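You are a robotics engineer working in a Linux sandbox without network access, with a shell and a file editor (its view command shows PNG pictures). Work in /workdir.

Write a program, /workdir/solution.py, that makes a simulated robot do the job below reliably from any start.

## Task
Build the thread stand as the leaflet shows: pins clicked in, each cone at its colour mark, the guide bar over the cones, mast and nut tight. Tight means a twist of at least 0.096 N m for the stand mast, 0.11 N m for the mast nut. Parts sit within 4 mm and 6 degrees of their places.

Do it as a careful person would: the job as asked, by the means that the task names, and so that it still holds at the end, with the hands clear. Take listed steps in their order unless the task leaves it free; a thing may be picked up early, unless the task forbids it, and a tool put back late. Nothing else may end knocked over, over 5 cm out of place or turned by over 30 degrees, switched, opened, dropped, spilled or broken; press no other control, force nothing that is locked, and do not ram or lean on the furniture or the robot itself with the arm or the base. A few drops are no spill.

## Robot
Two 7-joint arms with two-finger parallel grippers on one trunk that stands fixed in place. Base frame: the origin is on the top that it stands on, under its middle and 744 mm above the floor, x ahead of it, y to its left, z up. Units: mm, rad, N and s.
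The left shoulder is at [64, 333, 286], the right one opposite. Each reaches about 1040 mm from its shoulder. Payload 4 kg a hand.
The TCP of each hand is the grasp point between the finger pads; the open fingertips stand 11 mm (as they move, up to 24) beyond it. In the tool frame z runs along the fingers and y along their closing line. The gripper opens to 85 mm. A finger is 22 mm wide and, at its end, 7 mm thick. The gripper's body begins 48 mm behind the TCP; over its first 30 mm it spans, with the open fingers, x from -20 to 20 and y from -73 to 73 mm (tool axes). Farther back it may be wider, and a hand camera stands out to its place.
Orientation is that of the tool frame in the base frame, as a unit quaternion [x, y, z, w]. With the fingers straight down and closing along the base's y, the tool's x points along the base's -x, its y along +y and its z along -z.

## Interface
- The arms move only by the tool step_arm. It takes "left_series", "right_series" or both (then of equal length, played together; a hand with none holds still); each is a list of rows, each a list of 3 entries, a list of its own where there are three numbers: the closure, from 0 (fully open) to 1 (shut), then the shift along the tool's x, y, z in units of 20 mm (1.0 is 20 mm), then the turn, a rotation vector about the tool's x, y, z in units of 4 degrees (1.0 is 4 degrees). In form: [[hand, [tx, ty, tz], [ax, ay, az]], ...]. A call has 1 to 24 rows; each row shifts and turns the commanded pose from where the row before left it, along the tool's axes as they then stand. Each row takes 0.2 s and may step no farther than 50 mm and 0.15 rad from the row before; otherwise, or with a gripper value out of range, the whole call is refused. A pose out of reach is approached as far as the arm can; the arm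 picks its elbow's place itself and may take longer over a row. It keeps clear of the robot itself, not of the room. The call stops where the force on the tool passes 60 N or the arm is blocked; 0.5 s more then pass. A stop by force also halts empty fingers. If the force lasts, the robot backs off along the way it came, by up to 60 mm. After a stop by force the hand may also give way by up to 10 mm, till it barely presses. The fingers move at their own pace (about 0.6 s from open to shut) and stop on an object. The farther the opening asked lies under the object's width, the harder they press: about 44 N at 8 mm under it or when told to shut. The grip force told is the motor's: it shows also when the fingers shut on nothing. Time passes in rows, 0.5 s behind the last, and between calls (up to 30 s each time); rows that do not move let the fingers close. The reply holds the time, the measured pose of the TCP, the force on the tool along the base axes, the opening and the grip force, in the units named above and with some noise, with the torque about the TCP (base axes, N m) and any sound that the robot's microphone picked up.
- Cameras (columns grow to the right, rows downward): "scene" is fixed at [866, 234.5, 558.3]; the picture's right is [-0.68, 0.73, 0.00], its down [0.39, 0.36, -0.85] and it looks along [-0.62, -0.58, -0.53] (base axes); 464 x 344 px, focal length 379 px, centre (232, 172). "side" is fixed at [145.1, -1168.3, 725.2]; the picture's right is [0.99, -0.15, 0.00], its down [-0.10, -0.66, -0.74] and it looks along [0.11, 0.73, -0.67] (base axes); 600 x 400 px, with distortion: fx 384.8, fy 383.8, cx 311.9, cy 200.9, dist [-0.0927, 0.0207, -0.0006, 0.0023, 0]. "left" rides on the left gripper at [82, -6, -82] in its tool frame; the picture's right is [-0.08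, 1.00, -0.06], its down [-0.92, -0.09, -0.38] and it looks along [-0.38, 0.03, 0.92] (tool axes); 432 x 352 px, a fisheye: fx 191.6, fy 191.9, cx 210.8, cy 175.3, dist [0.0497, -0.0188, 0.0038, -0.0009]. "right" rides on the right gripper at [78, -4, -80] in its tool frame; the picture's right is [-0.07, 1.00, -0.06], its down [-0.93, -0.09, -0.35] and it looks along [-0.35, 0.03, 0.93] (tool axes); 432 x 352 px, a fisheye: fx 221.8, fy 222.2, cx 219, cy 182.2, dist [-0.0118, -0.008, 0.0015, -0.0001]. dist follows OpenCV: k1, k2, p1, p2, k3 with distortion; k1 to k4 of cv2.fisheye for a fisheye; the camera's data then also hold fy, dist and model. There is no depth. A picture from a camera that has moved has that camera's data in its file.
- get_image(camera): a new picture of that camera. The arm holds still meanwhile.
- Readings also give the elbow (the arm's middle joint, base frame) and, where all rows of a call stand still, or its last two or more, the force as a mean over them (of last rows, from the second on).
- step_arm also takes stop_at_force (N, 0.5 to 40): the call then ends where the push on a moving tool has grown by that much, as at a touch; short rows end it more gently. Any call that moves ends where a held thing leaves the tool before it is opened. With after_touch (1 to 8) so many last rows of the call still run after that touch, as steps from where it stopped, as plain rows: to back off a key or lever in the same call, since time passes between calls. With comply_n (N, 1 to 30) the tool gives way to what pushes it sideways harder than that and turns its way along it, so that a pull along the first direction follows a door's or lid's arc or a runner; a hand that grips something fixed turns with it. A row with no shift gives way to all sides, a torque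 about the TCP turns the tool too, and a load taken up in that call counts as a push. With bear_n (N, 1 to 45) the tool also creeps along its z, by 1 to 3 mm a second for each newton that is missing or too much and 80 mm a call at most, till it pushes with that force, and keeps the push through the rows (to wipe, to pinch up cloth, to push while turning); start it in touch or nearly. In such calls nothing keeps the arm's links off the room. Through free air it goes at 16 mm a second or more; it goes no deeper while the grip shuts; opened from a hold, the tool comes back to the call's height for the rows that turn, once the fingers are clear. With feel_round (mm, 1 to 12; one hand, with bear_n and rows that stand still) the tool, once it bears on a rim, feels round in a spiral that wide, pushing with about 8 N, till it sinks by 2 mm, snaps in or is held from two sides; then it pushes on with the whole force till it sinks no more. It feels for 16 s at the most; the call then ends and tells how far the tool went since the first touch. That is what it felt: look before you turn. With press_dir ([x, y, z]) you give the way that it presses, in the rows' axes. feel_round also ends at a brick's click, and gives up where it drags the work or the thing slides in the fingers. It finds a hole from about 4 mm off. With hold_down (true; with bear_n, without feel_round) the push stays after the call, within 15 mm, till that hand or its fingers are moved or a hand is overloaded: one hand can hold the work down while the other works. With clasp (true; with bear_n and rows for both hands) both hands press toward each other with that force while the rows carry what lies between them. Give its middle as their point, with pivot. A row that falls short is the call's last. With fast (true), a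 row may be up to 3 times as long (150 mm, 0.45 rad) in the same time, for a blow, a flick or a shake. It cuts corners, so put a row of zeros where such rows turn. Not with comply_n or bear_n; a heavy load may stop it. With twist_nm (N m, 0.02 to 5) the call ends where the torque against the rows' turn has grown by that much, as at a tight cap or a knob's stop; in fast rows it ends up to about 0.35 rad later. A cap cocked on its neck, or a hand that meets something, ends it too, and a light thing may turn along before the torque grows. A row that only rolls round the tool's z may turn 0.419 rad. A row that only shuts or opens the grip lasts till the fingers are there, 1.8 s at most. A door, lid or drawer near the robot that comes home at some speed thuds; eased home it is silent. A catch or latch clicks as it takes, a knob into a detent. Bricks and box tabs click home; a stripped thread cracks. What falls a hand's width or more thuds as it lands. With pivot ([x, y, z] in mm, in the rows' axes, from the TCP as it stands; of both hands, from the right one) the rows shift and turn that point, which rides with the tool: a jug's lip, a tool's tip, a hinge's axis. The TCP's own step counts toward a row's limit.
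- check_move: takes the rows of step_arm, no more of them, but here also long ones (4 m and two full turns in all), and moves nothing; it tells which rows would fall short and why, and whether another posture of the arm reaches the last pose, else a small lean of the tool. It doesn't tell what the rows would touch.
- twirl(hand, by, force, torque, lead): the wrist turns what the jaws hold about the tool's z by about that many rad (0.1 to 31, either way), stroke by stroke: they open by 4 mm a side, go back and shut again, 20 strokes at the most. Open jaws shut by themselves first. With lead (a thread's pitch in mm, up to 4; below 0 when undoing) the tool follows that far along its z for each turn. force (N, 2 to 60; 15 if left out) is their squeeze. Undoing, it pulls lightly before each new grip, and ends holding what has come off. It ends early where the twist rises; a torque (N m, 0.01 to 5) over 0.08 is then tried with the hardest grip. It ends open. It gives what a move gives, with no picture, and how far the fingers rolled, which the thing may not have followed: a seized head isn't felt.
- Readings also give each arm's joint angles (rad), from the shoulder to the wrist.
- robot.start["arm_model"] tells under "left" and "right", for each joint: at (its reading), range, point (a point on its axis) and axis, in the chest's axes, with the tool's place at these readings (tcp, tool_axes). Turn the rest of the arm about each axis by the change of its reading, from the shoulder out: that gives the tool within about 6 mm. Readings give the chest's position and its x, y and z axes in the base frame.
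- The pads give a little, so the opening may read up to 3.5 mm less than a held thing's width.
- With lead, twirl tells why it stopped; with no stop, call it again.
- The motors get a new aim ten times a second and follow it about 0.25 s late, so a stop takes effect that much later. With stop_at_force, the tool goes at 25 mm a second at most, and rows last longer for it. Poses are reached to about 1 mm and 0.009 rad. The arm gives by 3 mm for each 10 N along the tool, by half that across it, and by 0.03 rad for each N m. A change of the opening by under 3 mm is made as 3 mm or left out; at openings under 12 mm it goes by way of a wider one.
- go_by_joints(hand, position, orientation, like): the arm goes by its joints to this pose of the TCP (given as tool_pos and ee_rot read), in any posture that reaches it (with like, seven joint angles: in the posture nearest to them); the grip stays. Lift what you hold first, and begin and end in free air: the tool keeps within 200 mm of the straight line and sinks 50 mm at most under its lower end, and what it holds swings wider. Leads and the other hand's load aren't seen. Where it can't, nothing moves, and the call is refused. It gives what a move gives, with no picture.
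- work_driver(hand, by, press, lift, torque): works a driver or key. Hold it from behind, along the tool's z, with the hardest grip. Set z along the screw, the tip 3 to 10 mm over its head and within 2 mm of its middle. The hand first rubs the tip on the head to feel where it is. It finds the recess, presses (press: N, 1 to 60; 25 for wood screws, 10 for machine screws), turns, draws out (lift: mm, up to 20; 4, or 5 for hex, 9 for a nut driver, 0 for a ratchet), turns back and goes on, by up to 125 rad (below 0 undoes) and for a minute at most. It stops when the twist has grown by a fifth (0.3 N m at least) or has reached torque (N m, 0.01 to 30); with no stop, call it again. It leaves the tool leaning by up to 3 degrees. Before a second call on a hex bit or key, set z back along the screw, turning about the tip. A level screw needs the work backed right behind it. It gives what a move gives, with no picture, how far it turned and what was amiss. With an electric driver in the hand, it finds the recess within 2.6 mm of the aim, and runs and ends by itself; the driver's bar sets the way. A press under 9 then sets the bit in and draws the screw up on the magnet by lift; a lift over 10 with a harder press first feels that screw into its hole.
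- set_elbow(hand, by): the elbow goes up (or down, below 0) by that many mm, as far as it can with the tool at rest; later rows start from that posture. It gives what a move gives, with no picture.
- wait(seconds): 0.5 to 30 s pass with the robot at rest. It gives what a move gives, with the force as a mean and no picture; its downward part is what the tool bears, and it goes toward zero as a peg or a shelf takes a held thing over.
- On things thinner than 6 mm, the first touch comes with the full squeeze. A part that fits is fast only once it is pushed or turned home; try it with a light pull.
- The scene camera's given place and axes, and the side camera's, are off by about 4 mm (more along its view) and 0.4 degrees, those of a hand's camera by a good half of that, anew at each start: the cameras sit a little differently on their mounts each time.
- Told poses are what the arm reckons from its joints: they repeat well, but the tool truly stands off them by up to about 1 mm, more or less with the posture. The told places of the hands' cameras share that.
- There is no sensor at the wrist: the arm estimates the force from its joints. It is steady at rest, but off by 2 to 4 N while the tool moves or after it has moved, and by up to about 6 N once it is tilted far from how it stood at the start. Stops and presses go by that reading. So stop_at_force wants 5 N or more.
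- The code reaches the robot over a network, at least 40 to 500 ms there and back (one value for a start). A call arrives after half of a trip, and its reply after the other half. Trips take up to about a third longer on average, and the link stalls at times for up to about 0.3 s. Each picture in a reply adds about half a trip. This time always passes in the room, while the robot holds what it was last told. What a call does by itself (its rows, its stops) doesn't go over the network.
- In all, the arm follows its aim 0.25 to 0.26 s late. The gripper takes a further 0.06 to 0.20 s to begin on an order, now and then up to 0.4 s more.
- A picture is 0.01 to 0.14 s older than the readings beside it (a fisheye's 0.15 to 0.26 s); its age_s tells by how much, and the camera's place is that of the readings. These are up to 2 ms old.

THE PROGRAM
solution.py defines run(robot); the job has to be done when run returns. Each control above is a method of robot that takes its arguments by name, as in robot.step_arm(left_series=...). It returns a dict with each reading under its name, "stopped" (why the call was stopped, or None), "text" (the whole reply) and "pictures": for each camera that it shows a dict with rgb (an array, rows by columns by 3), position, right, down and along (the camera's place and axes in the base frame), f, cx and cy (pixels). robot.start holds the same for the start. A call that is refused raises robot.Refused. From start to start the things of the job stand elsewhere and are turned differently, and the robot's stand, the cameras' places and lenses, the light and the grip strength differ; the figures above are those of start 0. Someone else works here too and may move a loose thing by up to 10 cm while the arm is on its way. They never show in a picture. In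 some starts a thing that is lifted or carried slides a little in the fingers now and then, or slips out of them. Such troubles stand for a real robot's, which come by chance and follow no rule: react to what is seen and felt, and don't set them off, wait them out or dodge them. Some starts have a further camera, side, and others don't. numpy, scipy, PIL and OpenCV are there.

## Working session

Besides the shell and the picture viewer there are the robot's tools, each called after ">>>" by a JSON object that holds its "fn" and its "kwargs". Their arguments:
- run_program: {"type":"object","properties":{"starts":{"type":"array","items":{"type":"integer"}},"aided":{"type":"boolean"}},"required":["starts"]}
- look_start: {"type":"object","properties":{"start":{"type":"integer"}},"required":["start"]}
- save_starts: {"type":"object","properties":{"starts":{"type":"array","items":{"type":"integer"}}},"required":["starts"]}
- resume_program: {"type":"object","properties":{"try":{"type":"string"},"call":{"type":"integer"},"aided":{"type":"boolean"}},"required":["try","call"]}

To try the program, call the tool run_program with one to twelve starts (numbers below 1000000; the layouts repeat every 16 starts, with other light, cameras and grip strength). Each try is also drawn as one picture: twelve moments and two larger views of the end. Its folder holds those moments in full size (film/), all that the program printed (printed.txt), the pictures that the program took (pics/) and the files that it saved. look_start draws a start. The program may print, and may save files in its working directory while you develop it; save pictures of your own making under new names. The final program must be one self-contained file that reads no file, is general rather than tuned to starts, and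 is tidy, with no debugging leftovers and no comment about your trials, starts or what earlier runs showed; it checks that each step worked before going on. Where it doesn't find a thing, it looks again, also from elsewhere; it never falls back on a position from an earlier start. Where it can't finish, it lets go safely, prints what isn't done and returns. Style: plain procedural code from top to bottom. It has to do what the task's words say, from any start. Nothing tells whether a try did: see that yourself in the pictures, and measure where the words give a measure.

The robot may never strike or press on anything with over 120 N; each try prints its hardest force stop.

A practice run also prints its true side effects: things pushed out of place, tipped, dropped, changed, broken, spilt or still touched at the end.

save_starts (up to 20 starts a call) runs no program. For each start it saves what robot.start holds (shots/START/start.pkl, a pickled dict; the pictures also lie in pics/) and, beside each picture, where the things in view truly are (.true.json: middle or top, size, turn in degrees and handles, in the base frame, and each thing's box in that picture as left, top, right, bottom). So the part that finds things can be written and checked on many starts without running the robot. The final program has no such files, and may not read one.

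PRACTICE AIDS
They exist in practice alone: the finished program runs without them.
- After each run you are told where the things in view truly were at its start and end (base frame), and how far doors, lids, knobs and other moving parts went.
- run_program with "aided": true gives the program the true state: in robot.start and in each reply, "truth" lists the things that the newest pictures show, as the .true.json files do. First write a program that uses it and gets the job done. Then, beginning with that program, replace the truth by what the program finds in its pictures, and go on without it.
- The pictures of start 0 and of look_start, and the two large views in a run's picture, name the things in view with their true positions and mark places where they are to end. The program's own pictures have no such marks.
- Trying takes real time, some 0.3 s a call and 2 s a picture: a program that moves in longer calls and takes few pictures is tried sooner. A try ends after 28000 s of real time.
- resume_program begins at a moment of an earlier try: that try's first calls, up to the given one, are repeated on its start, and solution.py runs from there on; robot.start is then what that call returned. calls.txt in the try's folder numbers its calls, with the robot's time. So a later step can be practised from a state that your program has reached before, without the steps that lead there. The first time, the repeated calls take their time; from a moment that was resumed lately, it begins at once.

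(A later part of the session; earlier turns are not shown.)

```bash
cd /workdir && cat src/3_arm.py src/4_plan.py
```

```text
# ---------------------------------------------------------------- the arm's reach and outline

WRIST_BACK = 309.5
JOINT_MARGIN = np.array([0.1, 0.1, 0.1, 0.012, 0.1, 0.08, 0.12])
JOINT_EASE = np.array([1, 1, 0.4, 1, 1, 1, 1])


def tool_axes(yaw, lean=0.0):
    """Fingers down and the camera toward yaw; the wrist leans away from the camera (degrees)."""
    return Rotation.from_euler("ZY", [yaw, -lean], degrees=True).as_matrix() @ np.diag([1.0, -1, -1])


def forward(arm, joints):
    """The tool's place and axes, and a point and the axis of each joint."""
    model = arm["model"]
    turns = rotation(unit(model["axis"]) * (joints - model["at"])[:, None])
    axes, shift, points, lines = np.eye(3), arm["chest"], [], []
    for turn, point, line in zip(turns, model["point"], model["axis"]):
        points.append(axes @ point + shift)
        lines.append(axes @ line)
        shift = shift + axes @ (point - turn @ point)
        axes = axes @ turn
    return axes @ model["tcp"] + shift, axes @ model["tool_axes"].T, np.array(points), np.array(lines)


def solve_joints(arm, place, axes, joints):
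    low, high = arm["model"]["range"].T + [JOINT_MARGIN, -JOINT_MARGIN]
    joints = np.clip(joints, low, high)
    for _ in range(40):
        tcp, now, points, lines = forward(arm, joints)
        error = np.r_[(place - tcp) / 300, rotation_vector(axes @ now.T)]
        if np.abs(error).max() < 5e-4:
            return joints
        jacobian = np.vstack([np.cross(lines, tcp - points).T / 300, lines.T])
        ease = JOINT_EASE
        for _ in range(2):
            eased = jacobian * ease
            step = ease * (eased.T @ np.linalg.solve(eased @ eased.T + 1e-3 * np.eye(6), error))
            ease = ease * ~(((joints <= low) & (step < 0)) | ((joints >= high) & (step > 0)))
        joints = np.clip(joints + step * min(1, 0.3 / (np.abs(step).max() + 1e-9)), low, high)
    return None


def posture(arm, place, axes):
    """Joint angles with the elbow up that reach a pose, or None."""
    wrist = place - WRIST_BACK * axes[:, 2] - arm["shoulder"]
    if not 240 < np.linalg.norm(wrist) < 725:
        return None
    sense = np.sign(arm["model"]["axis"][0][2])
    seed = np.array([sense * np.arctan2(wrist[1], wrist[0]), 0.4, 0, 1.8, 0, 0.94, 0])
    rest = forward(arm, seed)[1].T @ axes
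    seed[6] = -sense * np.arctan2(rest[1, 0] - rest[0, 1], rest[0, 0] + rest[1, 1])
    joints = solve_joints(arm, place, axes, seed)
    if joints is None or abs(joints[2]) > 1.0 or abs(joints[4]) > 1.7 or joints[5] < 0.25:
        return None
    return joints


def tip_reach(gap):
    """How far the fingertips stand beyond the TCP at an opening."""
    return np.sqrt(57.15 ** 2 - (gap / 2 - 5.5) ** 2) - 32.9


def box_points(xs, ys, zs):
    grids = [np.linspace(a, b, int(abs(b - a) / 9) + 2) for a, b in (xs, ys, zs)]
    return np.stack(np.meshgrid(*grids), -1).reshape(-1, 3)


def finger_boxes(gap):
    """Point groups that fill out the fingers and their links, in the tool frame."""
    half, tip = gap / 2, tip_reach(gap)
    boxes = [box_points((-11, 11), (half, half + 7.5), (tip - 18, tip)),
             box_points((-11, 11), (half, half + 14), (tip - 38, tip - 20)),
             box_points((-15, 15), (half, half + 28), (tip - 54, tip - 40)),
             box_points((-15, 15), (half / 2, half / 2 + 50), (tip - 72, tip - 56)),
             box_points((-20, 20), (0, 64 + gap / 10), (-88, -49))]
    return boxes + [box * [1, -1, 1] for box in boxes]


def hand_points(gap):
    """Points that fill out the fingers, gripper, cameras and wrist, in the tool frame."""
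    angle, back = np.meshgrid(np.arange(0, 6.28, 0.26), np.arange(-100, -330, -15))
    wrist = np.stack([39 * np.cos(angle), 39 * np.sin(angle), back], -1).reshape(-1, 3)
    return np.vstack([*finger_boxes(gap), wrist,
                      box_points((-58, -37), (-17, 17), (-118, -79)),
                      box_points((66, 102), (-19, 19), (-112, -76)),
                      box_points((38, 78), (-47, 47), (-170, -134))])


def clearance(points, posts):
    """The least distance of points from upright posts (x, y, radius, top)."""
    if not len(posts):
        return 999.0
    posts = np.asarray(posts, float)
    side = np.linalg.norm(points[:, None, :2] - posts[:, :2], axis=-1) - posts[:, 2]
    return float(np.maximum(side, points[:, None, 2] - posts[:, 3]).min())


def own_clearance(arm, points, joints):
    """The least distance of points from the trunk, the arm's column and the upper arm."""
    x, y, z = arm["shoulder"]
    shoulder, elbow = forward(arm, joints)[2][[1, 3]]
    bone = elbow - shoulder
    nearest = shoulder + np.clip((points - shoulder) @ bone / (bone @ bone), 0, 1)[:, None] * bone
    return min(np.linalg.norm(points - nearest, axis=1).min() - 55,
               clearance(points, [(x, y, 48, z), (x, -y, 60, z + 60), (0, 0, 75, 140), (0, 0, 45, 2000)]))


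def plan_column(arm, place, axes, top, gap):
    """Joint angles at height top from which the tool goes straight down to place, or None."""
    joints = posture(arm, place, axes)
    points = hand_points(gap) @ axes.T
    for z in np.linspace(place[2], max(top, place[2]), 4):
        if joints is not None:
            joints = solve_joints(arm, at_height(place, z), axes, joints)
        if joints is None or joints[3] < 0.25 or own_clearance(arm, points + at_height(place, z), joints) < 3:
            return None
    return joints


# ---------------------------------------------------------------- moving

def new_arm(robot, hand):
    model = {key: np.array(value, float) for key, value in robot.start["arm_model"][hand].items()}
    chest = np.array(robot.start["chest position"], float)
    arm = {"robot": robot, "hand": hand, "model": model, "chest": chest, "sounds": [],
           "shoulder": chest + at_height(model["point"][0], model["point"][1][2]),
           "opening": 85.0, "mount": np.zeros(6)}
    take_reply(arm, robot.start)
    return arm


def take_reply(arm, reply, aim=None):
    """Keeps a reply's readings. Without a known aim, the next move starts from the pose read."""
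    hand = arm["hand"]
    arm["place"] = np.array(reply[hand + "_tool_pos"], float)
    arm["axes"] = Rotation.from_quat(reply[hand + "_ee_rot"]).as_matrix()
    arm["joints"] = np.array(reply[hand + "_joint angles"], float)
    arm["force"] = np.array(reply[hand + "_wrist_force"], float)
    arm["gap"] = reply[hand + "_finger_gap"]
    arm["aim"] = aim if aim and not reply["stopped"] else (arm["place"], arm["axes"])
    if reply.get("heard"):
        arm["sounds"].append(str(reply["heard"]))
    trace(arm, reply)  # DEV
    return reply


def play(arm, rows, aim=None, **options):
    return take_reply(arm, arm["robot"].step_arm(**{arm["hand"] + "_series": rows}, **options), aim)


def still_rows(arm, count):
    return [[1 - arm["opening"] / 85, ZERO, ZERO]] * count


def rows_to(arm, place, axes, step):
    start, start_axes = arm["aim"]
    turn = rotation_vector(start_axes.T @ axes)
    count = int(np.ceil(max(np.linalg.norm(place - start) / step, np.linalg.norm(turn) / 0.12, 1)))
    return [[1 - arm["opening"] / 85,
             ((place - start) @ start_axes @ rotation(turn * i / count) / count / 20).tolist(),
             (np.degrees(turn) / count / 4).tolist()] for i in range(count)]


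def move(arm, place, axes=None, step=35.0, rest=0, **options):
    """Moves the tool in a straight line. Tells whether a force stopped it."""
    axes = arm["aim"][1] if axes is None else axes
    rows = rows_to(arm, place, axes, step) + still_rows(arm, rest)
    for first in range(0, len(rows), 24):
        if play(arm, rows[first:first + 24], (place, axes), **options)["stopped"]:
            return True
    return False


def set_opening(arm, opening):
    arm["opening"] = float(np.clip(opening, 0, 85))
    play(arm, still_rows(arm, 1), arm["aim"])


def swing(arm, place, axes, joints):
    reply = arm["robot"].go_by_joints(hand=arm["hand"], position=place.tolist(), like=joints.tolist(),
                                      orientation=Rotation.from_matrix(axes).as_quat().tolist())
    take_reply(arm, reply, (place, axes))


# ---------------------------------------------------------------- paths and grips

# Per kind: the width where it is gripped and the height of the fingertips' middle over its foot.
# Flat parts are gripped as low as the fingers go.
GRIPS = {"mast": (16, 169), "pin": (12, 70), "pad": (54, 0), "holder": (28, 33), "cone": (43, 76),
         "bar": (20, 0), "nut": (28, 0)}
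# Per kind: the height of its foot over the base where it meets its mate, where the hand lets go
# of it at the lowest, and where it is home.
LEVELS = {"mast": (17, 5, 0), "pin": (0, -9, -15), "pad": (80, 0, 0), "holder": (80, 9, 9), "cone": (80, 9, 9),
          "bar": (200, 180, 180), "nut": (200, 192, 188)}
SCREWED = ("mast", "nut")
SLIDE = {"pad": 56, "holder": 32, "cone": 24}
MOST_LEAN = {"mast": 0, "nut": 0, "pad": 8, "bar": 16}
FINGER_PLAY = 14
STROKE = 200


def carried(job, place=None, axes=None):
    """The part in the fingers, with the tool where it is or at another pose."""
    arm, held = job["arm"], job["held"]
    place, axes = (arm["place"], arm["axes"]) if place is None else (place, axes)
    return dict(held, origin=place + axes @ held["origin"], axes=axes @ held["axes"])


def obstacles(job, but=None):
    return np.vstack([job["leaflet"]] + [part_posts(part) for part in job["loose"] + job["built"] if part is not but])


def room(job, points, posts):
    """The least distance of points from the posts and from the base's height."""
    near = np.all((posts[:, :2] > points[:, :2].min(0) - 70) & (posts[:, :2] < points[:, :2].max(0) + 70), 1)
    return clearance(points[points[:, 2] < posts[:, 3].max() + 30], posts[near]) if points[:, 2].min() < 290 else 99.0


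def highest(arm, place, axes, joints, top):
    """Joint angles for the tool straight above place, at height top or as near to it as it gets."""
    for z in np.linspace(place[2], max(top, place[2]), 7)[1:]:
        higher = solve_joints(arm, at_height(place, z), axes, joints)
        if higher is None or higher[3] < 0.25:
            break
        joints = higher
    return joints


def travel(job, place, axes):
    """Takes the tool to a pose in free air: up, over the things in the way, and down."""
    arm, posts = job["arm"], obstacles(job)
    goal = posture(arm, place, axes)
    if goal is None:
        raise Setback("a pose is out of reach")
    body = hand_points(arm["gap"])
    if job["held"]:
        body = np.vstack([body, part_points(job["held"])])
    for top in np.arange(min(arm["place"][2], place[2]), 520, 25):
        first, last = highest(arm, arm["place"], arm["axes"], arm["joints"], top), highest(arm, place, axes, goal, top)
        gaps = []
        for joints in np.linspace(first, last, 25):
            tcp, turned = forward(arm, joints)[:2]
            points = body @ turned.T + tcp
            gaps.append(min(room(job, points, posts), points[:, 2].min() - job["base"]["origin"][2] - 10,
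                            own_clearance(arm, points, joints) + 15))
        if min(gaps) > 15:
            break
    else:
        raise Setback("there is no free way")
    log("travel", place, "top", top, first, last)  # DEV
    move(arm, at_height(arm["place"], forward(arm, first)[0][2]))
    for joints in np.linspace(first, last, int(np.abs(last - first).max() / 1.3) + 2)[1:]:
        swing(arm, *forward(arm, joints)[:2], joints)
    if move(arm, place, axes):
        raise Setback("the arm met something on its way")


def grip_offset(job, kind, axes):
    """From an upright part's foot to the TCP that grips it."""
    width, height = job["scale"] * np.array(GRIPS[kind])
    lowest = 11 * (abs(axes[2, 0]) + abs(axes[2, 2])) + (-1.2 if kind == "pad" else 1.0 if kind == "nut" else -2)
    return max(height, lowest) * UP - (tip_reach(width) - 11) * axes[:, 2]


def best_yaw(job, kind, foot, lean, yaws, posts, raises=(0,)):
    """The best way (cost, yaw, raise) to hold a part at foot, or so much higher, with a lean."""
    arm, options = job["arm"], []
    opening = job["scale"] * GRIPS[kind][0] + FINGER_PLAY
    body = hand_points(opening)
    for yaw in yaws:
        axes = tool_axes(yaw, lean)
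        outward = unit(at_height(foot - arm["shoulder"], 0)) @ upright(np.radians(yaw))[:, 0]
        for extra in raises:
            place = foot + extra * UP + grip_offset(job, kind, axes)
            gap = min(room(job, body @ axes.T + place, posts), 16)
            if gap > 3:
                options.append(((16 - gap) ** 2 / 8 + 0.5 * extra + 3 * (1 - outward), yaw, extra, place, axes))
            if gap > 12:
                break
    for cost, yaw, extra, place, axes in sorted(options, key=lambda option: option[0]):
        if plan_column(arm, place - 2 * UP, axes, place[2] + 110, opening) is not None:
            return cost, yaw, extra
    return np.inf, 0, 0


def grip_yaws(kind, axes):
    return heading(axes[:, 0]) + np.arange(0, 360, 180 if kind == "bar" else 15)


def on_base(job, seat, height):
    return job["base"]["origin"] + job["scale"] * job["base"]["axes"] @ [seat, 0, height]


def plan_put(job, kind, seat, lean):
    """The best way (cost, yaw, raise, tilt) to bring a part to its seat. A pad may go aslant onto its pin's point."""
    foot, yaws = on_base(job, seat, LEVELS[kind][1]), grip_yaws(kind, job["base"]["axes"])
    if kind in SCREWED:
        yaws = [heading(foot - job["arm"]["shoulder"]) + STROKE / 2]
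    posts = obstacles(job)[obstacles(job)[:, 3] > foot[2]]
    ways = [(*best_yaw(job, kind, foot, lean, yaws, posts, range(0, SLIDE.get(kind, 0) + 1, 8)), 0)]
    if kind == "pad" and lean and ways[0][0] == np.inf:
        for tilt in np.sign(lean) * np.array([5, 10]):
            cost, yaw, extra = best_yaw(job, kind, foot, lean + tilt, yaws, posts, (62 * job["scale"],))
            ways.append((cost + abs(tilt), yaw, extra, tilt))
    return min(ways)


def plan_take(job, part, seat):
    """The tool's axes for a grip that suits both the part's place and its seat."""
    kind, best = part["kind"], (np.inf, 0, 0)
    most = MOST_LEAN.get(kind, 40)
    for lean in sorted(range(-most, most + 1, 8), key=abs):
        cost = 0.3 * abs(lean)
        if cost < best[0]:
            cost += plan_put(job, kind, seat, lean)[0]
        if cost < best[0]:
            more, yaw, _ = best_yaw(job, kind, part["origin"], lean, grip_yaws(kind, part["axes"]), obstacles(job, part))
            best = min(best, (cost + more, yaw, lean))
    log("plan", kind, seat, best)  # DEV
    if best[0] == np.inf:
        raise Setback(f"no grip suits the {kind}")
    return best[1:]
```

```bash
cd /workdir && cat src/5_see.py
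```

```text
# ---------------------------------------------------------------- finding things

# Per kind: how many there are and the least score of a real one.
KIT = {"cone": (4, 0.3), "pad": (4, 0.33), "holder": (4, 0.3), "bar": (1, 0.52), "mast": (1, 0.33),
       "nut": (1, 0.3), "pin": (4, 0.22)}


def look(arm):
    play(arm, still_rows(arm, 1), arm["aim"])
    picture = arm["robot"].get_image(camera=arm["hand"])["pictures"][arm["hand"]]
    keep_view(arm, picture)  # DEV
    return make_view(picture, arm["mount"], [box @ arm["axes"].T + arm["place"] for box in finger_boxes(arm["gap"])])


def look_from(job, poses):
    """Views from those of the poses that the arm can get to."""
    views = []
    for place, axes in poses:
        try:
            travel(job, place, axes)
            views.append(look(job["arm"]))
        except (Setback, job["arm"]["robot"].Refused) as why:
            log("no view", place, why)  # DEV
            continue
    return views


def overlook(arm, point, height):
    """A tool pose that has the camera above a point, or as near to that as is easy."""
    way = at_height(point - arm["shoulder"], 0)
    place = arm["shoulder"] + unit(way) * np.clip(np.linalg.norm(way) - 80, 170, 640)
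    return at_height(place, height), tool_axes(heading(way))


def fit_base(views, origin, yaw, scale, spread, reaches):
    """The base as it fits the views. The spread is of x, y, z, yaw and scale (mm at its ends), and the mount."""
    def scene(values):
        return [(remount(view, values[5:]), base_outline(scale + values[4] / 170), origin + values[:3],
                 upright(yaw + values[3] / 170)) for view in views]

    values = fit(scene, spread, reaches)
    _, outline, origin, axes = scene(values)[0]
    match = score([item[0] for item in scene(values)], outline, origin[None], axes[None], 0.8)[0]
    return {"score": match, "origin": origin, "axes": axes, "outline": outline, "yaw": yaw + values[3] / 170,
            "scale": scale + values[4] / 170, "mount": values[5:]}


def search_base(view, centre, reach):
    found = [fit_base([view], origin, yaw, 0.96, [10, 10, 8, 10, 3] + [0.01] * 6, (5, 4, 3, 2))
             for origin, yaw in flat_candidates(view, base_outline(0.96), centre, reach, 6)]
    return max(found, key=lambda base: base["score"])


def find_base(robot):
    """Both hands look over the table; gives the arm next to the base, and the base."""
    arms = sorted((new_arm(robot, hand) for hand in ("left", "right")), key=lambda arm: -abs(arm["place"][1]))
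    for x, y in ((300, 420), (220, 560), (330, 330)):
        found = []
        for arm in arms:
            place = np.array([x, y * np.sign(arm["shoulder"][1]), 370.0])
            swing(arm, place, tool_axes(0), posture(arm, place, tool_axes(0)))
            found.append(search_base(look(arm), at_height(place, 15), 450))
        base = max(found, key=lambda base: base["score"])
        if base["score"] > 0.42:
            return min(arms, key=lambda arm: apart(arm["shoulder"], base["origin"])), base
    raise Setback("the base was not found")


def measure_base(job):
    """Looks at the base from all sides, which gives its place and size and the camera's true mount."""
    base = job["base"]
    views = look_from(job, [overlook(job["arm"], on_base(job, 0, 0) - 100 * base["axes"][:, 1], 280)])
    if views:
        base = search_base(views[0], base["origin"], 130)
    outward = np.degrees(base["yaw"]) - 90
    views += look_from(job, [(base["origin"] + base["axes"] @ [0, -out, high], tool_axes(outward + yaw, lean))
                             for yaw, lean, out, high in ((150, 25, 20, 115), (90, 0, 80, 125), (0, -15, 20, 135),
                                                          (0, -40, 0, 105), (-90, 0, 80, 125), (-150, 25, 20, 115))])
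    base = fit_base(views, base["origin"], base["yaw"], base["scale"], [20, 20, 8, 20, 5, 3, 3, 3, 1, 1, 1],
                    (12, 8, 6, 4, 3, 2, 2, 2))
    log("base", {k: v for k, v in base.items() if k not in ("outline", "axes")})  # DEV
    if base["score"] < 0.45:
        raise Setback("the base could not be measured")
    job.update(base=base, scale=base["scale"])
    job["arm"]["mount"] = base["mount"]
    views = [remount(view, base["mount"]) for view in views]
    job["marks"] = {seat: colour_at(views, lambda eye: on_base(job, seat, 0) + base["scale"] * MARK_OUT * base["axes"][:, 1])
                    for seat in SEATS}


def colour_at(views, spot):
    """The shares of red, green and blue at the point spot(eye)."""
    colours = [np.ones(3) / 3]
    for view in views:
        pixel = project(view, spot(view["position"])[None])
        if sample(view["open"], pixel)[0] > 0.9:
            rgb = sample(view["rgb"], pixel)[0] + 1
            colours += [rgb / rgb.sum()] * 2
    return np.median(colours, 0)


def detect(job, views, kind, centre, reach, count):
    """Upright parts of a kind on the tray about centre, the clearest first."""
    floor = at_height(centre, on_base(job, 0, TRAY_THICK - BASE_THICK)[2])
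    part, least = new_part(kind, job["scale"], floor, np.eye(3)), 0.6 * len(views)
    if kind == "bar":
        found = [refine(views, dict(part, origin=origin - BAR_THICK * UP, axes=upright(yaw)),
                        freedoms([5, 5, 4], [0, 2, 2], upright(yaw)), (6, 4, 3, 2, 2), least)
                 for view in views[:2]
                 for origin, yaw in flat_candidates(view, part["outline"], floor + 14 * UP, reach, 3)]
    else:
        grid = grid_about(floor, reach, 3.0)
        scores = score(views, part["outline"], grid, np.broadcast_to(np.eye(3), (len(grid), 3, 3)), least)
        ways = freedoms([5, 5, 0.5], [0.6, 0.6, 0] if kind in ("pin", "mast") else ZERO)
        found = [refine(views, dict(part, origin=grid[i]), ways, (3, 2, 2), least)
                 for i in strongest(grid, scores, 12, count + 4)]
    return sorted(found, key=lambda part: -part["score"])


def overlap(part, other):
    return clearance(part_posts(part)[:1, [0, 1, 3]] - 5 * UP, part_posts(other)) < 3


def survey(job, centre):
    """Looks at a tray from three sides and notes the loose parts there."""
    arm, axes = job["arm"], job["base"]["axes"]
    poses = [overlook(arm, centre + axes @ [x, y, 0], job["base"]["origin"][2] + 245)
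             for x, y in ((-80, -60), (0, 65), (80, -60))]
    views = look_from(job, sorted(poses, key=lambda pose: apart(pose[0], arm["place"])))
    if not views:
        raise Setback("the tray cannot be looked at")
    job["loose"] = [part for part in job["loose"] if apart(part["origin"], centre) > 250]
    for kind, (count, least) in KIT.items():
        missing = count - sum(part["kind"] == kind for part in job["loose"] + job["built"])
        found = detect(job, views, kind, centre, 240, missing) if missing else []
        log("detect", kind, np.array([part["score"] for part in found]))  # DEV
        for part in found:
            if missing and part["score"] > least and not any(overlap(part, other) for other in job["loose"] + job["built"]):
                part["colour"] = colour_at(views, lambda eye: part["origin"] + job["scale"] * (
                    70 * UP + 21 * unit(at_height(eye - part["origin"], 0))))
                job["loose"].append(part)
                missing -= 1
    log("loose", [(part["kind"], part["origin"]) for part in job["loose"]])  # DEV


def track_stand(job, view):
    """Follows the stand if it has shifted."""
    hiding = job["built"] + job["loose"] + ([carried(job)] if job["held"] else [])
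    old = job["base"]
    new = refine([without(view, hiding)], old, freedoms([4, 4, 0], [0, 0, 1.5]), (8, 5, 3, 2, 2), 0.15)
    log("stand", new["score"], new["origin"] - old["origin"], np.degrees(rotation_vector(new["axes"] @ old["axes"].T)[2]))  # DEV
    if new["score"] < 0.3:
        raise Setback("the stand is not where it was")
    turn = new["axes"] @ old["axes"].T
    for part in job["built"]:
        part.update(origin=new["origin"] + turn @ (part["origin"] - old["origin"]), axes=turn @ part["axes"])
    job["base"] = new
```

```bash
cd /workdir && cat src/6_job.py src/9_dev.py
```

```text
# ---------------------------------------------------------------- the job

STEPS = [("mast", 0.0)] + [(kind, SEATS[i]) for kind in ("pin", "pad", "holder", "cone") for i in (1, 2, 0, 3)] + [
    ("bar", 0.0), ("nut", 0.0)]
TIGHT = {"mast": (0.17, 0.14, 0.115), "nut": (0.14, 0.125)}
PITCH = 1.2


def steer(arm, point, target, **options):
    """Brings a point that rides with the tool to target, allowing for the arm's present lag."""
    return move(arm, arm["aim"][0] + target - arm["place"] - arm["axes"] @ point, **options)


def choose(job, kind, seat):
    parts = [part for part in job["loose"] if part["kind"] == kind]
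    if kind == "cone":
        parts = [part for part in parts if seat == min(SEATS, key=lambda x: np.linalg.norm(job["marks"][x] - part["colour"]))]
    if not parts:
        raise Setback(f"no {kind} is in sight")
    return max(parts, key=lambda part: part["score"])


def take(job, part, seat):
    """Picks a part up."""
    arm, kind = job["arm"], part["kind"]
    width, height = job["scale"] * GRIPS[kind][0], part["spine"][-1, 2]
    yaw, lean = plan_take(job, part, seat)
    axes = tool_axes(yaw, lean)
    hover = height - job["scale"] * GRIPS[kind][1] + 25
    set_opening(arm, width + FINGER_PLAY)
    travel(job, part["origin"] + grip_offset(job, kind, axes) + hover * UP, axes)

    view = look(arm)
    ways = freedoms([3, 3, 0.5], [0, 0.3, 1], part["axes"]) if kind == "bar" else freedoms([3, 3, 0])
    seen = refine([view], part, ways, (6, 4, 3, 2, 2), 0.3)
    log("hover", kind, seen["score"], seen["origin"] - part["origin"]); show(view, seen)  # DEV
    if seen["score"] < 0.2:
        raise Setback(f"the {kind} is not where it was")
    part.update(seen)
    if kind == "bar":
        axes = tool_axes(min(grip_yaws(kind, part["axes"]), key=lambda other: -np.cos(np.radians(other - yaw))), lean)
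    tilt = rotation(np.cross(UP, part["axes"][:, 2]))
    place, axes = part["origin"] + tilt @ grip_offset(job, kind, axes), tilt @ axes
    move(arm, place + (hover - 8) * UP, axes)
    if steer(arm, ZERO, place, stop_at_force=10) and arm["place"][2] > place[2] + 3:
        raise Setback(f"the fingers met something above the {kind}")
    if kind == "pad":
        set_opening(arm, width + 3)
    set_opening(arm, width - (6 if kind == "pad" else 10))
    job["held"] = dict(part, origin=(part["origin"] - arm["place"]) @ arm["axes"] * [1, 0, 1],
                       axes=arm["axes"].T @ part["axes"], lean=lean)
    job["loose"] = [other for other in job["loose"] if other is not part]
    move(arm, place + 30 * UP, step=15)
    log("gap", arm["gap"], width)  # DEV
    if abs(arm["gap"] + 1.5 - width) > 4:
        job["held"] = None
        raise Setback(f"the {kind} is not in the fingers")


def check_grip(job, view):
    """Sees how the part sits in the fingers."""
    arm, part = job["arm"], carried(job)
    if arm["gap"] < job["scale"] * GRIPS[part["kind"]][0] - 7:
        job["held"] = None
        raise Setback(f"the {part['kind']} slipped from the fingers")
    seen = refine([view], part, freedoms([1, 0.5, 0], [0, 0, part["kind"] == "bar"], arm["axes"]), (5, 4, 3, 3), 0.2)
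    free = refine([view], part, freedoms([3, 1, 3], [1, 3, 0], arm["axes"]), (5, 4, 3, 3), 0.2)  # DEV
    log("held", seen["score"], (seen["origin"] - part["origin"]) @ arm["axes"], "free", free["score"], (free["origin"] - part["origin"]) @ arm["axes"], np.degrees(rotation_vector(free["axes"] @ part["axes"].T)) @ arm["axes"]); show(view, seen, job["base"])  # DEV
    if seen["score"] > 0.2:
        job["held"].update(origin=(seen["origin"] - arm["place"]) @ arm["axes"], axes=arm["axes"].T @ seen["axes"])


def put(job, seat):
    """Lowers the part in the fingers onto its mate."""
    arm, held = job["arm"], job["held"]
    kind = held["kind"]
    entry, lowest, home = LEVELS[kind]
    cost, yaw, extra, tilt = plan_put(job, kind, seat, held["lean"])
    log("put", cost, yaw, extra, tilt)  # DEV
    axes = tool_axes(yaw, held["lean"])
    axes = rotation(np.cross(axes @ held["axes"][:, 2], UP)) @ axes @ rotation([0, np.radians(tilt), 0])
    travel(job, on_base(job, seat, entry + 30) - axes @ held["origin"], axes)
    view = look(arm)
    track_stand(job, view)
    check_grip(job, view)
    for height in (entry + 12, entry + 7, entry + 3):
        steer(arm, held["origin"], on_base(job, seat, height))
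    log("off", carried(job)["origin"] - on_base(job, seat, entry))  # DEV
    steer(arm, held["origin"], on_base(job, seat, home if kind in SCREWED else lowest) + extra * UP, stop_at_force=8)
    depth = on_base(job, seat, entry)[2] - carried(job)["origin"][2]
    log("depth", depth, "over home", carried(job)["origin"] - on_base(job, seat, home))  # DEV
    if depth < 4:
        raise Setback(f"the {kind} did not go on")
    if kind in SCREWED:
        screw(job)
    job["built"].append(dict(held, origin=on_base(job, seat, home), axes=job["base"]["axes"], seat=seat))
    job["held"] = None
    set_opening(arm, job["scale"] * GRIPS[kind][0] + FINGER_PLAY)
    top = max(post[3] for part in job["built"] if part["seat"] == seat for post in part_posts(part))
    move(arm, at_height(arm["place"], top + 45))
    if kind == "pin":
        press(job, seat)
    view = look(arm)
    track_stand(job, view)
    seen = refine([view], job["built"][-1], freedoms([1, 1, 4], [0, 0, 3 * (kind == "bar")]), (6, 4, 3, 2, 2), 0.3)
    log("placed", seen["score"], seen["origin"] - job["built"][-1]["origin"]); show(view, seen)  # DEV


def roll(arm, degrees, sink, **options):
    """Rolls the tool about its z, clockwise from above, while it sinks. Tells whether a twist stopped it."""
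    count = int(abs(degrees) / 20) + 1
    place, axes = arm["aim"]
    rows = [[1 - arm["opening"] / 85, [0, 0, sink / count / 20], [0, 0, degrees / count / 4]]] * count
    return play(arm, rows, (place + sink * axes[:, 2], axes @ upright(np.radians(degrees))), **options)["stopped"]


def screw(job):
    """Turns the part in the fingers down its thread, stroke by stroke, and tightens it."""
    arm, kind = job["arm"], job["held"]["kind"]
    width = job["scale"] * GRIPS[kind][0]
    place, axes, joints = arm["place"], tool_axes(heading(arm["axes"][:, 0])), arm["joints"]
    for stroke in range(16):
        if roll(arm, STROKE, PITCH * STROKE / 360, twist_nm=0.06):
            set_opening(arm, width + 9)
            roll(arm, STROKE / 2 - (heading(axes[:, 0]) - heading(arm["axes"][:, 0]) + 80) % 360 + 80, 0)
            for torque in TIGHT[kind]:
                reply = take_reply(arm, arm["robot"].twirl(hand=arm["hand"], by=0.7, force=40, torque=torque))
                if "twist" in str(reply["stopped"]):
                    return
        set_opening(arm, width + 9)
        roll(arm, 80 - (heading(axes[:, 0]) - heading(arm["axes"][:, 0]) + 80) % 360, 0)
        swing(arm, place - min(0.4 * stroke, 2.5) * UP, axes, joints)
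        set_opening(arm, width - 6)
    raise Setback(f"the {kind} does not get tight")


def press(job, seat):
    """Presses a pin home with the shut fingertips."""
    arm, posts, top = job["arm"], obstacles(job, job["built"][-1]), on_base(job, seat, 80)
    body, options = hand_points(0), []
    for lean in sorted(range(-24, 25, 4), key=abs):
        for yaw in range(0, 360, 15):
            axes = tool_axes(yaw, lean)
            place = top - tip_reach(0) * axes[:, 2] - 15 * UP
            gap = min(room(job, body @ axes.T + place, posts), 16)
            turn = np.linalg.norm(rotation_vector(axes.T @ arm["axes"]))
            if gap > 3:
                options.append(((16 - gap) ** 2 / 8 + abs(lean) + turn, place, axes))
    for _, place, axes in sorted(options, key=lambda option: option[0]):
        if plan_column(arm, place, axes, place[2] + 50, 0) is not None:
            break
    else:
        raise Setback("the pin's top is out of reach")
    log("press", np.degrees(np.arccos(-axes[2, 2])))  # DEV
    set_opening(arm, 0)
    travel(job, place + 35 * UP, axes)
    tip = tip_reach(0) * UP
    steer(arm, tip, top - 15 * UP, stop_at_force=40, step=2)
    log("pressed", arm["place"] + arm["axes"] @ tip - top, arm["sounds"][-1:])  # DEV
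    move(arm, place + 50 * UP)
    set_opening(arm, 40)


def run(robot):
    arm, base = find_base(robot)
    job = {"arm": arm, "base": base, "scale": base["scale"], "loose": [], "built": [], "held": None,
           "leaflet": [(*(base["origin"] + base["axes"] @ [x, 245, 0])[:2], 50, 270) for x in range(-150, 151, 50)]}
    measure_base(job)
    log("marks", job["marks"])  # DEV
    job["trays"] = [job["base"]["origin"] + job["base"]["axes"] @ [x, -30, 0] for x in (-330, 330)]
    for centre in job["trays"]:
        survey(job, centre)
    for kind, seat in STEPS:
        for attempt in range(3):
            log("=====", kind, seat, attempt); keep_job(job, kind, seat)  # DEV
            try:
                if not job["held"]:
                    take(job, choose(job, kind, seat), seat)
                put(job, seat)
                break
            except (Setback, robot.Refused) as why:
                print(kind, seat, why)
                log("SETBACK", why)  # DEV
                move(arm, arm["place"] + 60 * UP)
                if not job["held"]:
                    set_opening(arm, 85)
                    for centre in job["trays"]:
                        survey(job, centre)
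        else:
            print("Not done:", kind, seat)
            return
    move(arm, arm["place"] + 60 * UP)


import pickle  # DEV
np.set_printoptions(precision=2, suppress=True, linewidth=200, legacy="1.25")
DEVS = {"views": 0, "jobs": 0, "shows": 0}
def log(*a):
    with open("log.txt", "a") as f: print(*[round(float(x), 2) if isinstance(x, (float, np.floating)) else x for x in a], file=f)
def trace(arm, r):
    if arm["robot"].__class__.__name__ == "Fake": return
    h = arm["hand"]
    extra = [l for l in r["text"].split("\n") if not l.startswith(("left", "right", "chest", "clock"))]
    log("   .", r["clock"], h[0], r[h + "_tool_pos"], "F", r[h + "_wrist_force"], "g", r[h + "_finger_gap"], r[h + "_finger_force"], "q", arm["joints"].round(1), *extra)
def strip(x):
    if isinstance(x, dict): return {k: strip(v) for k, v in x.items() if k not in ("robot", "outline")}
    if isinstance(x, list): return [strip(v) for v in x]
    return x
def dump(tag, x):
    with open("dev.pkl", "ab") as f: pickle.dump((tag, x), f)
def keep_view(arm, picture):
    log("  view", DEVS["views"]); DEVS["views"] += 1
    dump("view", (strip(arm), strip(DEVS.get("job"))))
def keep_job(job, kind, seat):
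    DEVS["job"] = job
    log("  wall", round(__import__("os").path.getmtime("log.txt")) % 100000)
    dump("job", (kind, seat, strip(job)))
def show(view, *parts):
    dump("show", (DEVS["views"] - 1, strip(list(parts))))
```

View /workdir/start0/pics/000_scene.png

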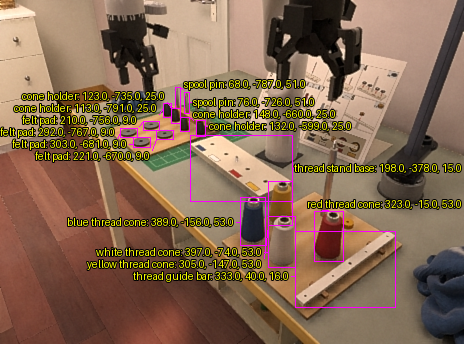

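```bash
cd /workdir && ls runs | tail -30; ls runs/013*5 2>/dev/null | head; cat dev/R.py dev/Z.py dev/S.py dev/sum.py dev/resume.py dev/lg.sh dev/build.sh dev/e2.py; nproc; free -g
```

```text
008_start13
008_start15
008_start2
008_start4
008_start5
008_start7
008_start8
009_start1
009_start4
009_start9
010_start4
011_start4
012_start1
012_start15
012_start3
012_start4
012_start7
012_start9
013_start0
013_start10
013_start11
013_start12
013_start13
013_start14
013_start15
013_start2
013_start4
013_start5
013_start6
013_start8
runs/013_start15:
calls.txt
dev.pkl
film
film.png
log.txt
pics
printed.txt
solution.py

from S import *
import sys,os
class Run:
    def __init__(s,name):
        s.dir=f'/workdir/runs/{name}'; s.recs=[]
        with open(s.dir+'/dev.pkl','rb') as f:
            while True:
                try: s.recs.append(pickle.load(f))
                except EOFError: break
        s.vs=[x for t,x in s.recs if t=='view']; s.jobs=[x for t,x in s.recs if t=='job']; s.shows={}
        for t,x in s.recs:
            if t=='show': s.shows.setdefault(x[0],[]).extend(x[1])
        s.files=[f for f in sorted(glob.glob(s.dir+'/pics/*.png'),key=lambda f:int(f.split('/')[-1].split('_')[0])) if '/000_' not in f]
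        s.scale=s.jobs[0][2]['scale'] if s.jobs else .96
    def part(s,p):
        if p is None: return None
        return dict(p,outline=new_part(p['kind'],s.scale,0,0)['outline'] if p.get('kind','base')!='base' else base_outline(s.scale))
    def job(s,i):
        arm,j=s.vs[i]; j=dict(j,arm=dict(arm,robot=Fake(0)))
        for k in('loose','built'): j[k]=[s.part(p) for p in j[k]]
        for k in('base','held'): j[k]=s.part(j[k])
        return j
    def view(s,i):
        arm=s.vs[i][0]
        return make_view(load(s.files[i]),arm['mount'],[b@arm['axes'].T+arm['place'] for b in finger_boxes(arm['gap'])])
if __name__=='__main__':
    # R.py cols scale run:idx,idx,a-b[:raw] ...
    cols,scale=int(sys.argv[1]),float(sys.argv[2]);ims=[]
    for a in sys.argv[3:]:
        name,sel,*raw=a.split(':');r=Run(name.replace('/','_start'))
        for x in sel.split(','):
            for i in (range(int(x.split('-')[0]),int(x.split('-')[1])+1) if '-' in x else [int(x)]):
                v=r.view(i);im=cv2.resize(v['rgb'].astype(np.uint8),None,fx=2,fy=2,interpolation=cv2.INTER_CUBIC)
                if not raw: im=draw(v,[(r.part(p)['outline'],p['origin'],p['axes']) for p in r.shows.get(i,[])],2,im)
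                cv2.putText(im,f'{name} {i}',(4,24),0,0.8,(0,255,0),2);ims.append(im)
    sheet(ims,cols,'/workdir/dev/a.png',scale/2)
from R import *
# Z.py cols zoom gamma run:idx:x0,y0,x1,y1[:raw] ...
cols,z,g=int(sys.argv[1]),int(sys.argv[2]),float(sys.argv[3]);ims=[]
for a in sys.argv[4:]:
    name,sel,box,*raw=a.split(':');r=Run(name.replace('/','_start'));x0,y0,x1,y1=[int(t)*z for t in box.split(',')]
    for i in map(int,sel.split(',')):
        v=r.view(i);im=cv2.resize((255*(v['rgb']/255)**g).astype(np.uint8),None,fx=z,fy=z,interpolation=cv2.INTER_CUBIC)
        if not raw: im=draw(v,[(r.part(p)['outline'],p['origin'],p['axes']) for p in r.shows.get(i,[])],z,im)
        im=im[y0:y1,x0:x1].copy();cv2.putText(im,f'{name} {i}',(4,14),0,0.5,(0,255,0),1);ims.append(im)
sheet(ims,cols,'/workdir/dev/a.png',1)
import glob,pickle,json
for _f in sorted(glob.glob('/workdir/src/[0-9]*.py')): exec(compile(open(_f).read(),_f,'exec'))
from ld import *
def log(*a): pass
class Fake:
    def __init__(s,n): s.start=pickle.load(open(f'/workdir/shots/{n%16}/start.pkl','rb'))
def truth(n):
    T={}
    for f in glob.glob(f'/workdir/shots/{n}/pics/*.true.json'):
        for t in json.load(open(f))['things']: T[(t['name'],tuple(t['centre']))]=t
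    return list(T.values())
def views008(n,mount=np.zeros(6)):
    st=Fake(n).start; out=[]
    for f in sorted(glob.glob(f'/workdir/runs/008_start{n}/pics/*.png'))[4:]:
        h=f.split('_')[-1][:-4]; p=load(f); p0=st['pictures'][h]
        A=lambda p:np.stack([p[k] for k in ('right','down','along')],1)
        R0=Rotation.from_quat(st[h+'_ee_rot']).as_matrix()
        hand=[(b@R0.T+st[h+'_tool_pos']-p0['position'])@A(p0)@A(p).T+p['position'] for b in finger_boxes(85)]
        out.append(make_view(p,mount,hand))
    return out
def draw(view,items,z=2,im=None):
    if im is None: im=cv2.resize((view['rgb']*(0.6+0.4*view['open'][...,None])).astype(np.uint8),None,fx=z,fy=z,interpolation=cv2.INTER_CUBIC)
    for o,org,ax in items:
        P,T,sh,w=(i[0] for i in o(org[None],ax[None],view['position']))
        for q in (project(view,P[w>0])+.5)*z-.5: cv2.circle(im,tuple(np.round(q*8).astype(int)),6,(255,0,255),-1,cv2.LINE_AA,3)
    return im
import sys,re,glob
kind=sys.argv[2]
for f in sorted(glob.glob(f'/workdir/runs/{sys.argv[1]}*/log.txt')):
    for b in open(f).read().split('===== ')[1:]:
        if not b.startswith(kind): continue
        L=b.split('\n');g=lambda k:next((re.sub(r'\s+',' ',l[len(k):]) for l in L if l.startswith(k)),'')
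        pl=re.findall(r'-?[\d.]+',g('plan '+kind))
        print(f.split('start')[1].split('/')[0],L[0],'lean',pl[-1:] and pl[-1],'gap',g('gap'),'|put',g('put'),'|',g('held').split('free')[-1],'|',g('placed'),g('SETBACK'))
from R import *
import base64,zlib,re
# resume.py "run/start:kind seat attempt" ... -> dev/state.py
out={}
for a in sys.argv[1:]:
    name,label=a.split(':');name=name.replace('/','_start');r=Run(name)
    L=open(r.dir+'/log.txt').read().split('\n');heads=[i for i,l in enumerate(L) if l.startswith('=====')]
    k=[j for j,i in enumerate(heads) if L[i].startswith('===== '+label)][0]
    clock=float([l for l in L[:heads[k]] if l.startswith('   .')][-1].split()[1])
    C=[l for l in open(r.dir+'/calls.txt') if re.match(r'\s*\d',l)]
    T=[(abs(float(re.findall(r'\d+\.\d+',l)[0])-clock),int(re.findall(r'\d+',l)[0]),l) for l in C]
    print(name,min(T)[1:]);j=r.jobs[k][2];out[tuple(j['arm']['place'])]=r.jobs[k]
open('/workdir/dev/state.py','w').write('''
import base64,zlib
def restore(robot):
    states=pickle.loads(zlib.decompress(base64.b64decode(%r)))
    kind,seat,j=min(states.values(),key=lambda s:np.linalg.norm(s[2]['arm']['place']-robot.start[s[2]['arm']['hand']+'_tool_pos']))
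    part=lambda p:p and dict(p,outline=new_part(p['kind'],j['scale'],0,0)['outline'] if p.get('kind','base')!='base' else base_outline(j['scale']))
    for k in('loose','built'): j[k]=[part(p) for p in j[k]]
    for k in('base','held'): j[k]=part(j[k])
    j['arm']['robot']=robot; keep_job(j,kind,seat); log('=====',kind,seat,'resumed')
    return j,kind,seat
'''%base64.b64encode(zlib.compress(pickle.dumps(out))))
# lg.sh run/start "label" nlines [v]
f=runs/$(echo $1 | sed 's,/,_start,')/log.txt
if [ -n "$4" ]; then P='^travel\|^loose\|^detect'; else P='^travel\|^loose\|^detect\|^   \.'; fi
sed -n "/$2/,\$p" $f | grep -v "$P" | sed 's/ q \[[^]]*\]//; s/head pan, tilt: \[[^]]*\]//; s/the commanded pose is now the measured one//; s/  */ /g' | head -$3 | cut -c1-230
cd /workdir && cat src/[0-9]*.py "$@" > solution.py && python -m py_compile solution.py && rm -rf __pycache__
def run(robot):
    job,kind,seat=restore(robot);arm=job['arm']
    pads=[p for p in job['loose'] if p['kind']=='pad'];c=np.mean([p['origin'] for p in pads],0)
    pads.sort(key=lambda p:-p['origin'][0])
    width=54*job['scale']
    for lean,dx,squeeze in ((-16,0,5),(16,0,5),(24,0,4),(-24,5.6,4),(-24,0,4),(-24,-3,4),(-45,0,4),(-32,3.5,4),(-16,4,10),(-24,5.6,10),(-45,0,10)):
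        part=pads[0];d=part['origin']-arm['shoulder'];yaw=np.degrees(np.arctan2(d[1],d[0]))+(180 if lean>0 else 0)*.9
        try:
            axes=tool_axes(yaw,lean);set_opening(arm,width+6)
            travel(job,part['origin']+grip_offset(job,'pad',axes)+30*UP,axes)
            part.update(detect(job,[look(arm)],'pad',part['origin'],20,0)[0])
            if part['score']<.35: pads.pop(0);log('RES skip');continue
            place=part['origin']+grip_offset(job,'pad',axes)-dx*upright(np.radians(yaw))[:,0]
            move(arm,place+3*UP); steer(arm,ZERO,place-7*UP,stop_at_force=5,step=1)
            z0=arm['place'][2]-place[2]
            set_opening(arm,width-squeeze);g=arm['gap'];z1=arm['place'][2]-place[2]
            job['held']=dict(part,origin=(part["origin"]-arm["place"])@arm["axes"]*[1,0,1],axes=arm["axes"].T@part["axes"])
            show(look(arm),carried(job))
            st=move(arm,arm['place']+15*UP,rest=15)
            log('RES',lean,dx,squeeze,'touch',z0,z1,'gap',g-width,arm['gap']-width,'LOST' if st else '')
            check_grip(job,look(arm))
            move(arm,place+1*UP)
        except Setback as e: log('RES',e)
        job['held']=None
        set_opening(arm,width+10);move(arm,arm['place']+20*UP)
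2
               total        used        free      shared  buff/cache   available
Mem:               3           0           3           0           0           3
Swap:              0           0           0
```

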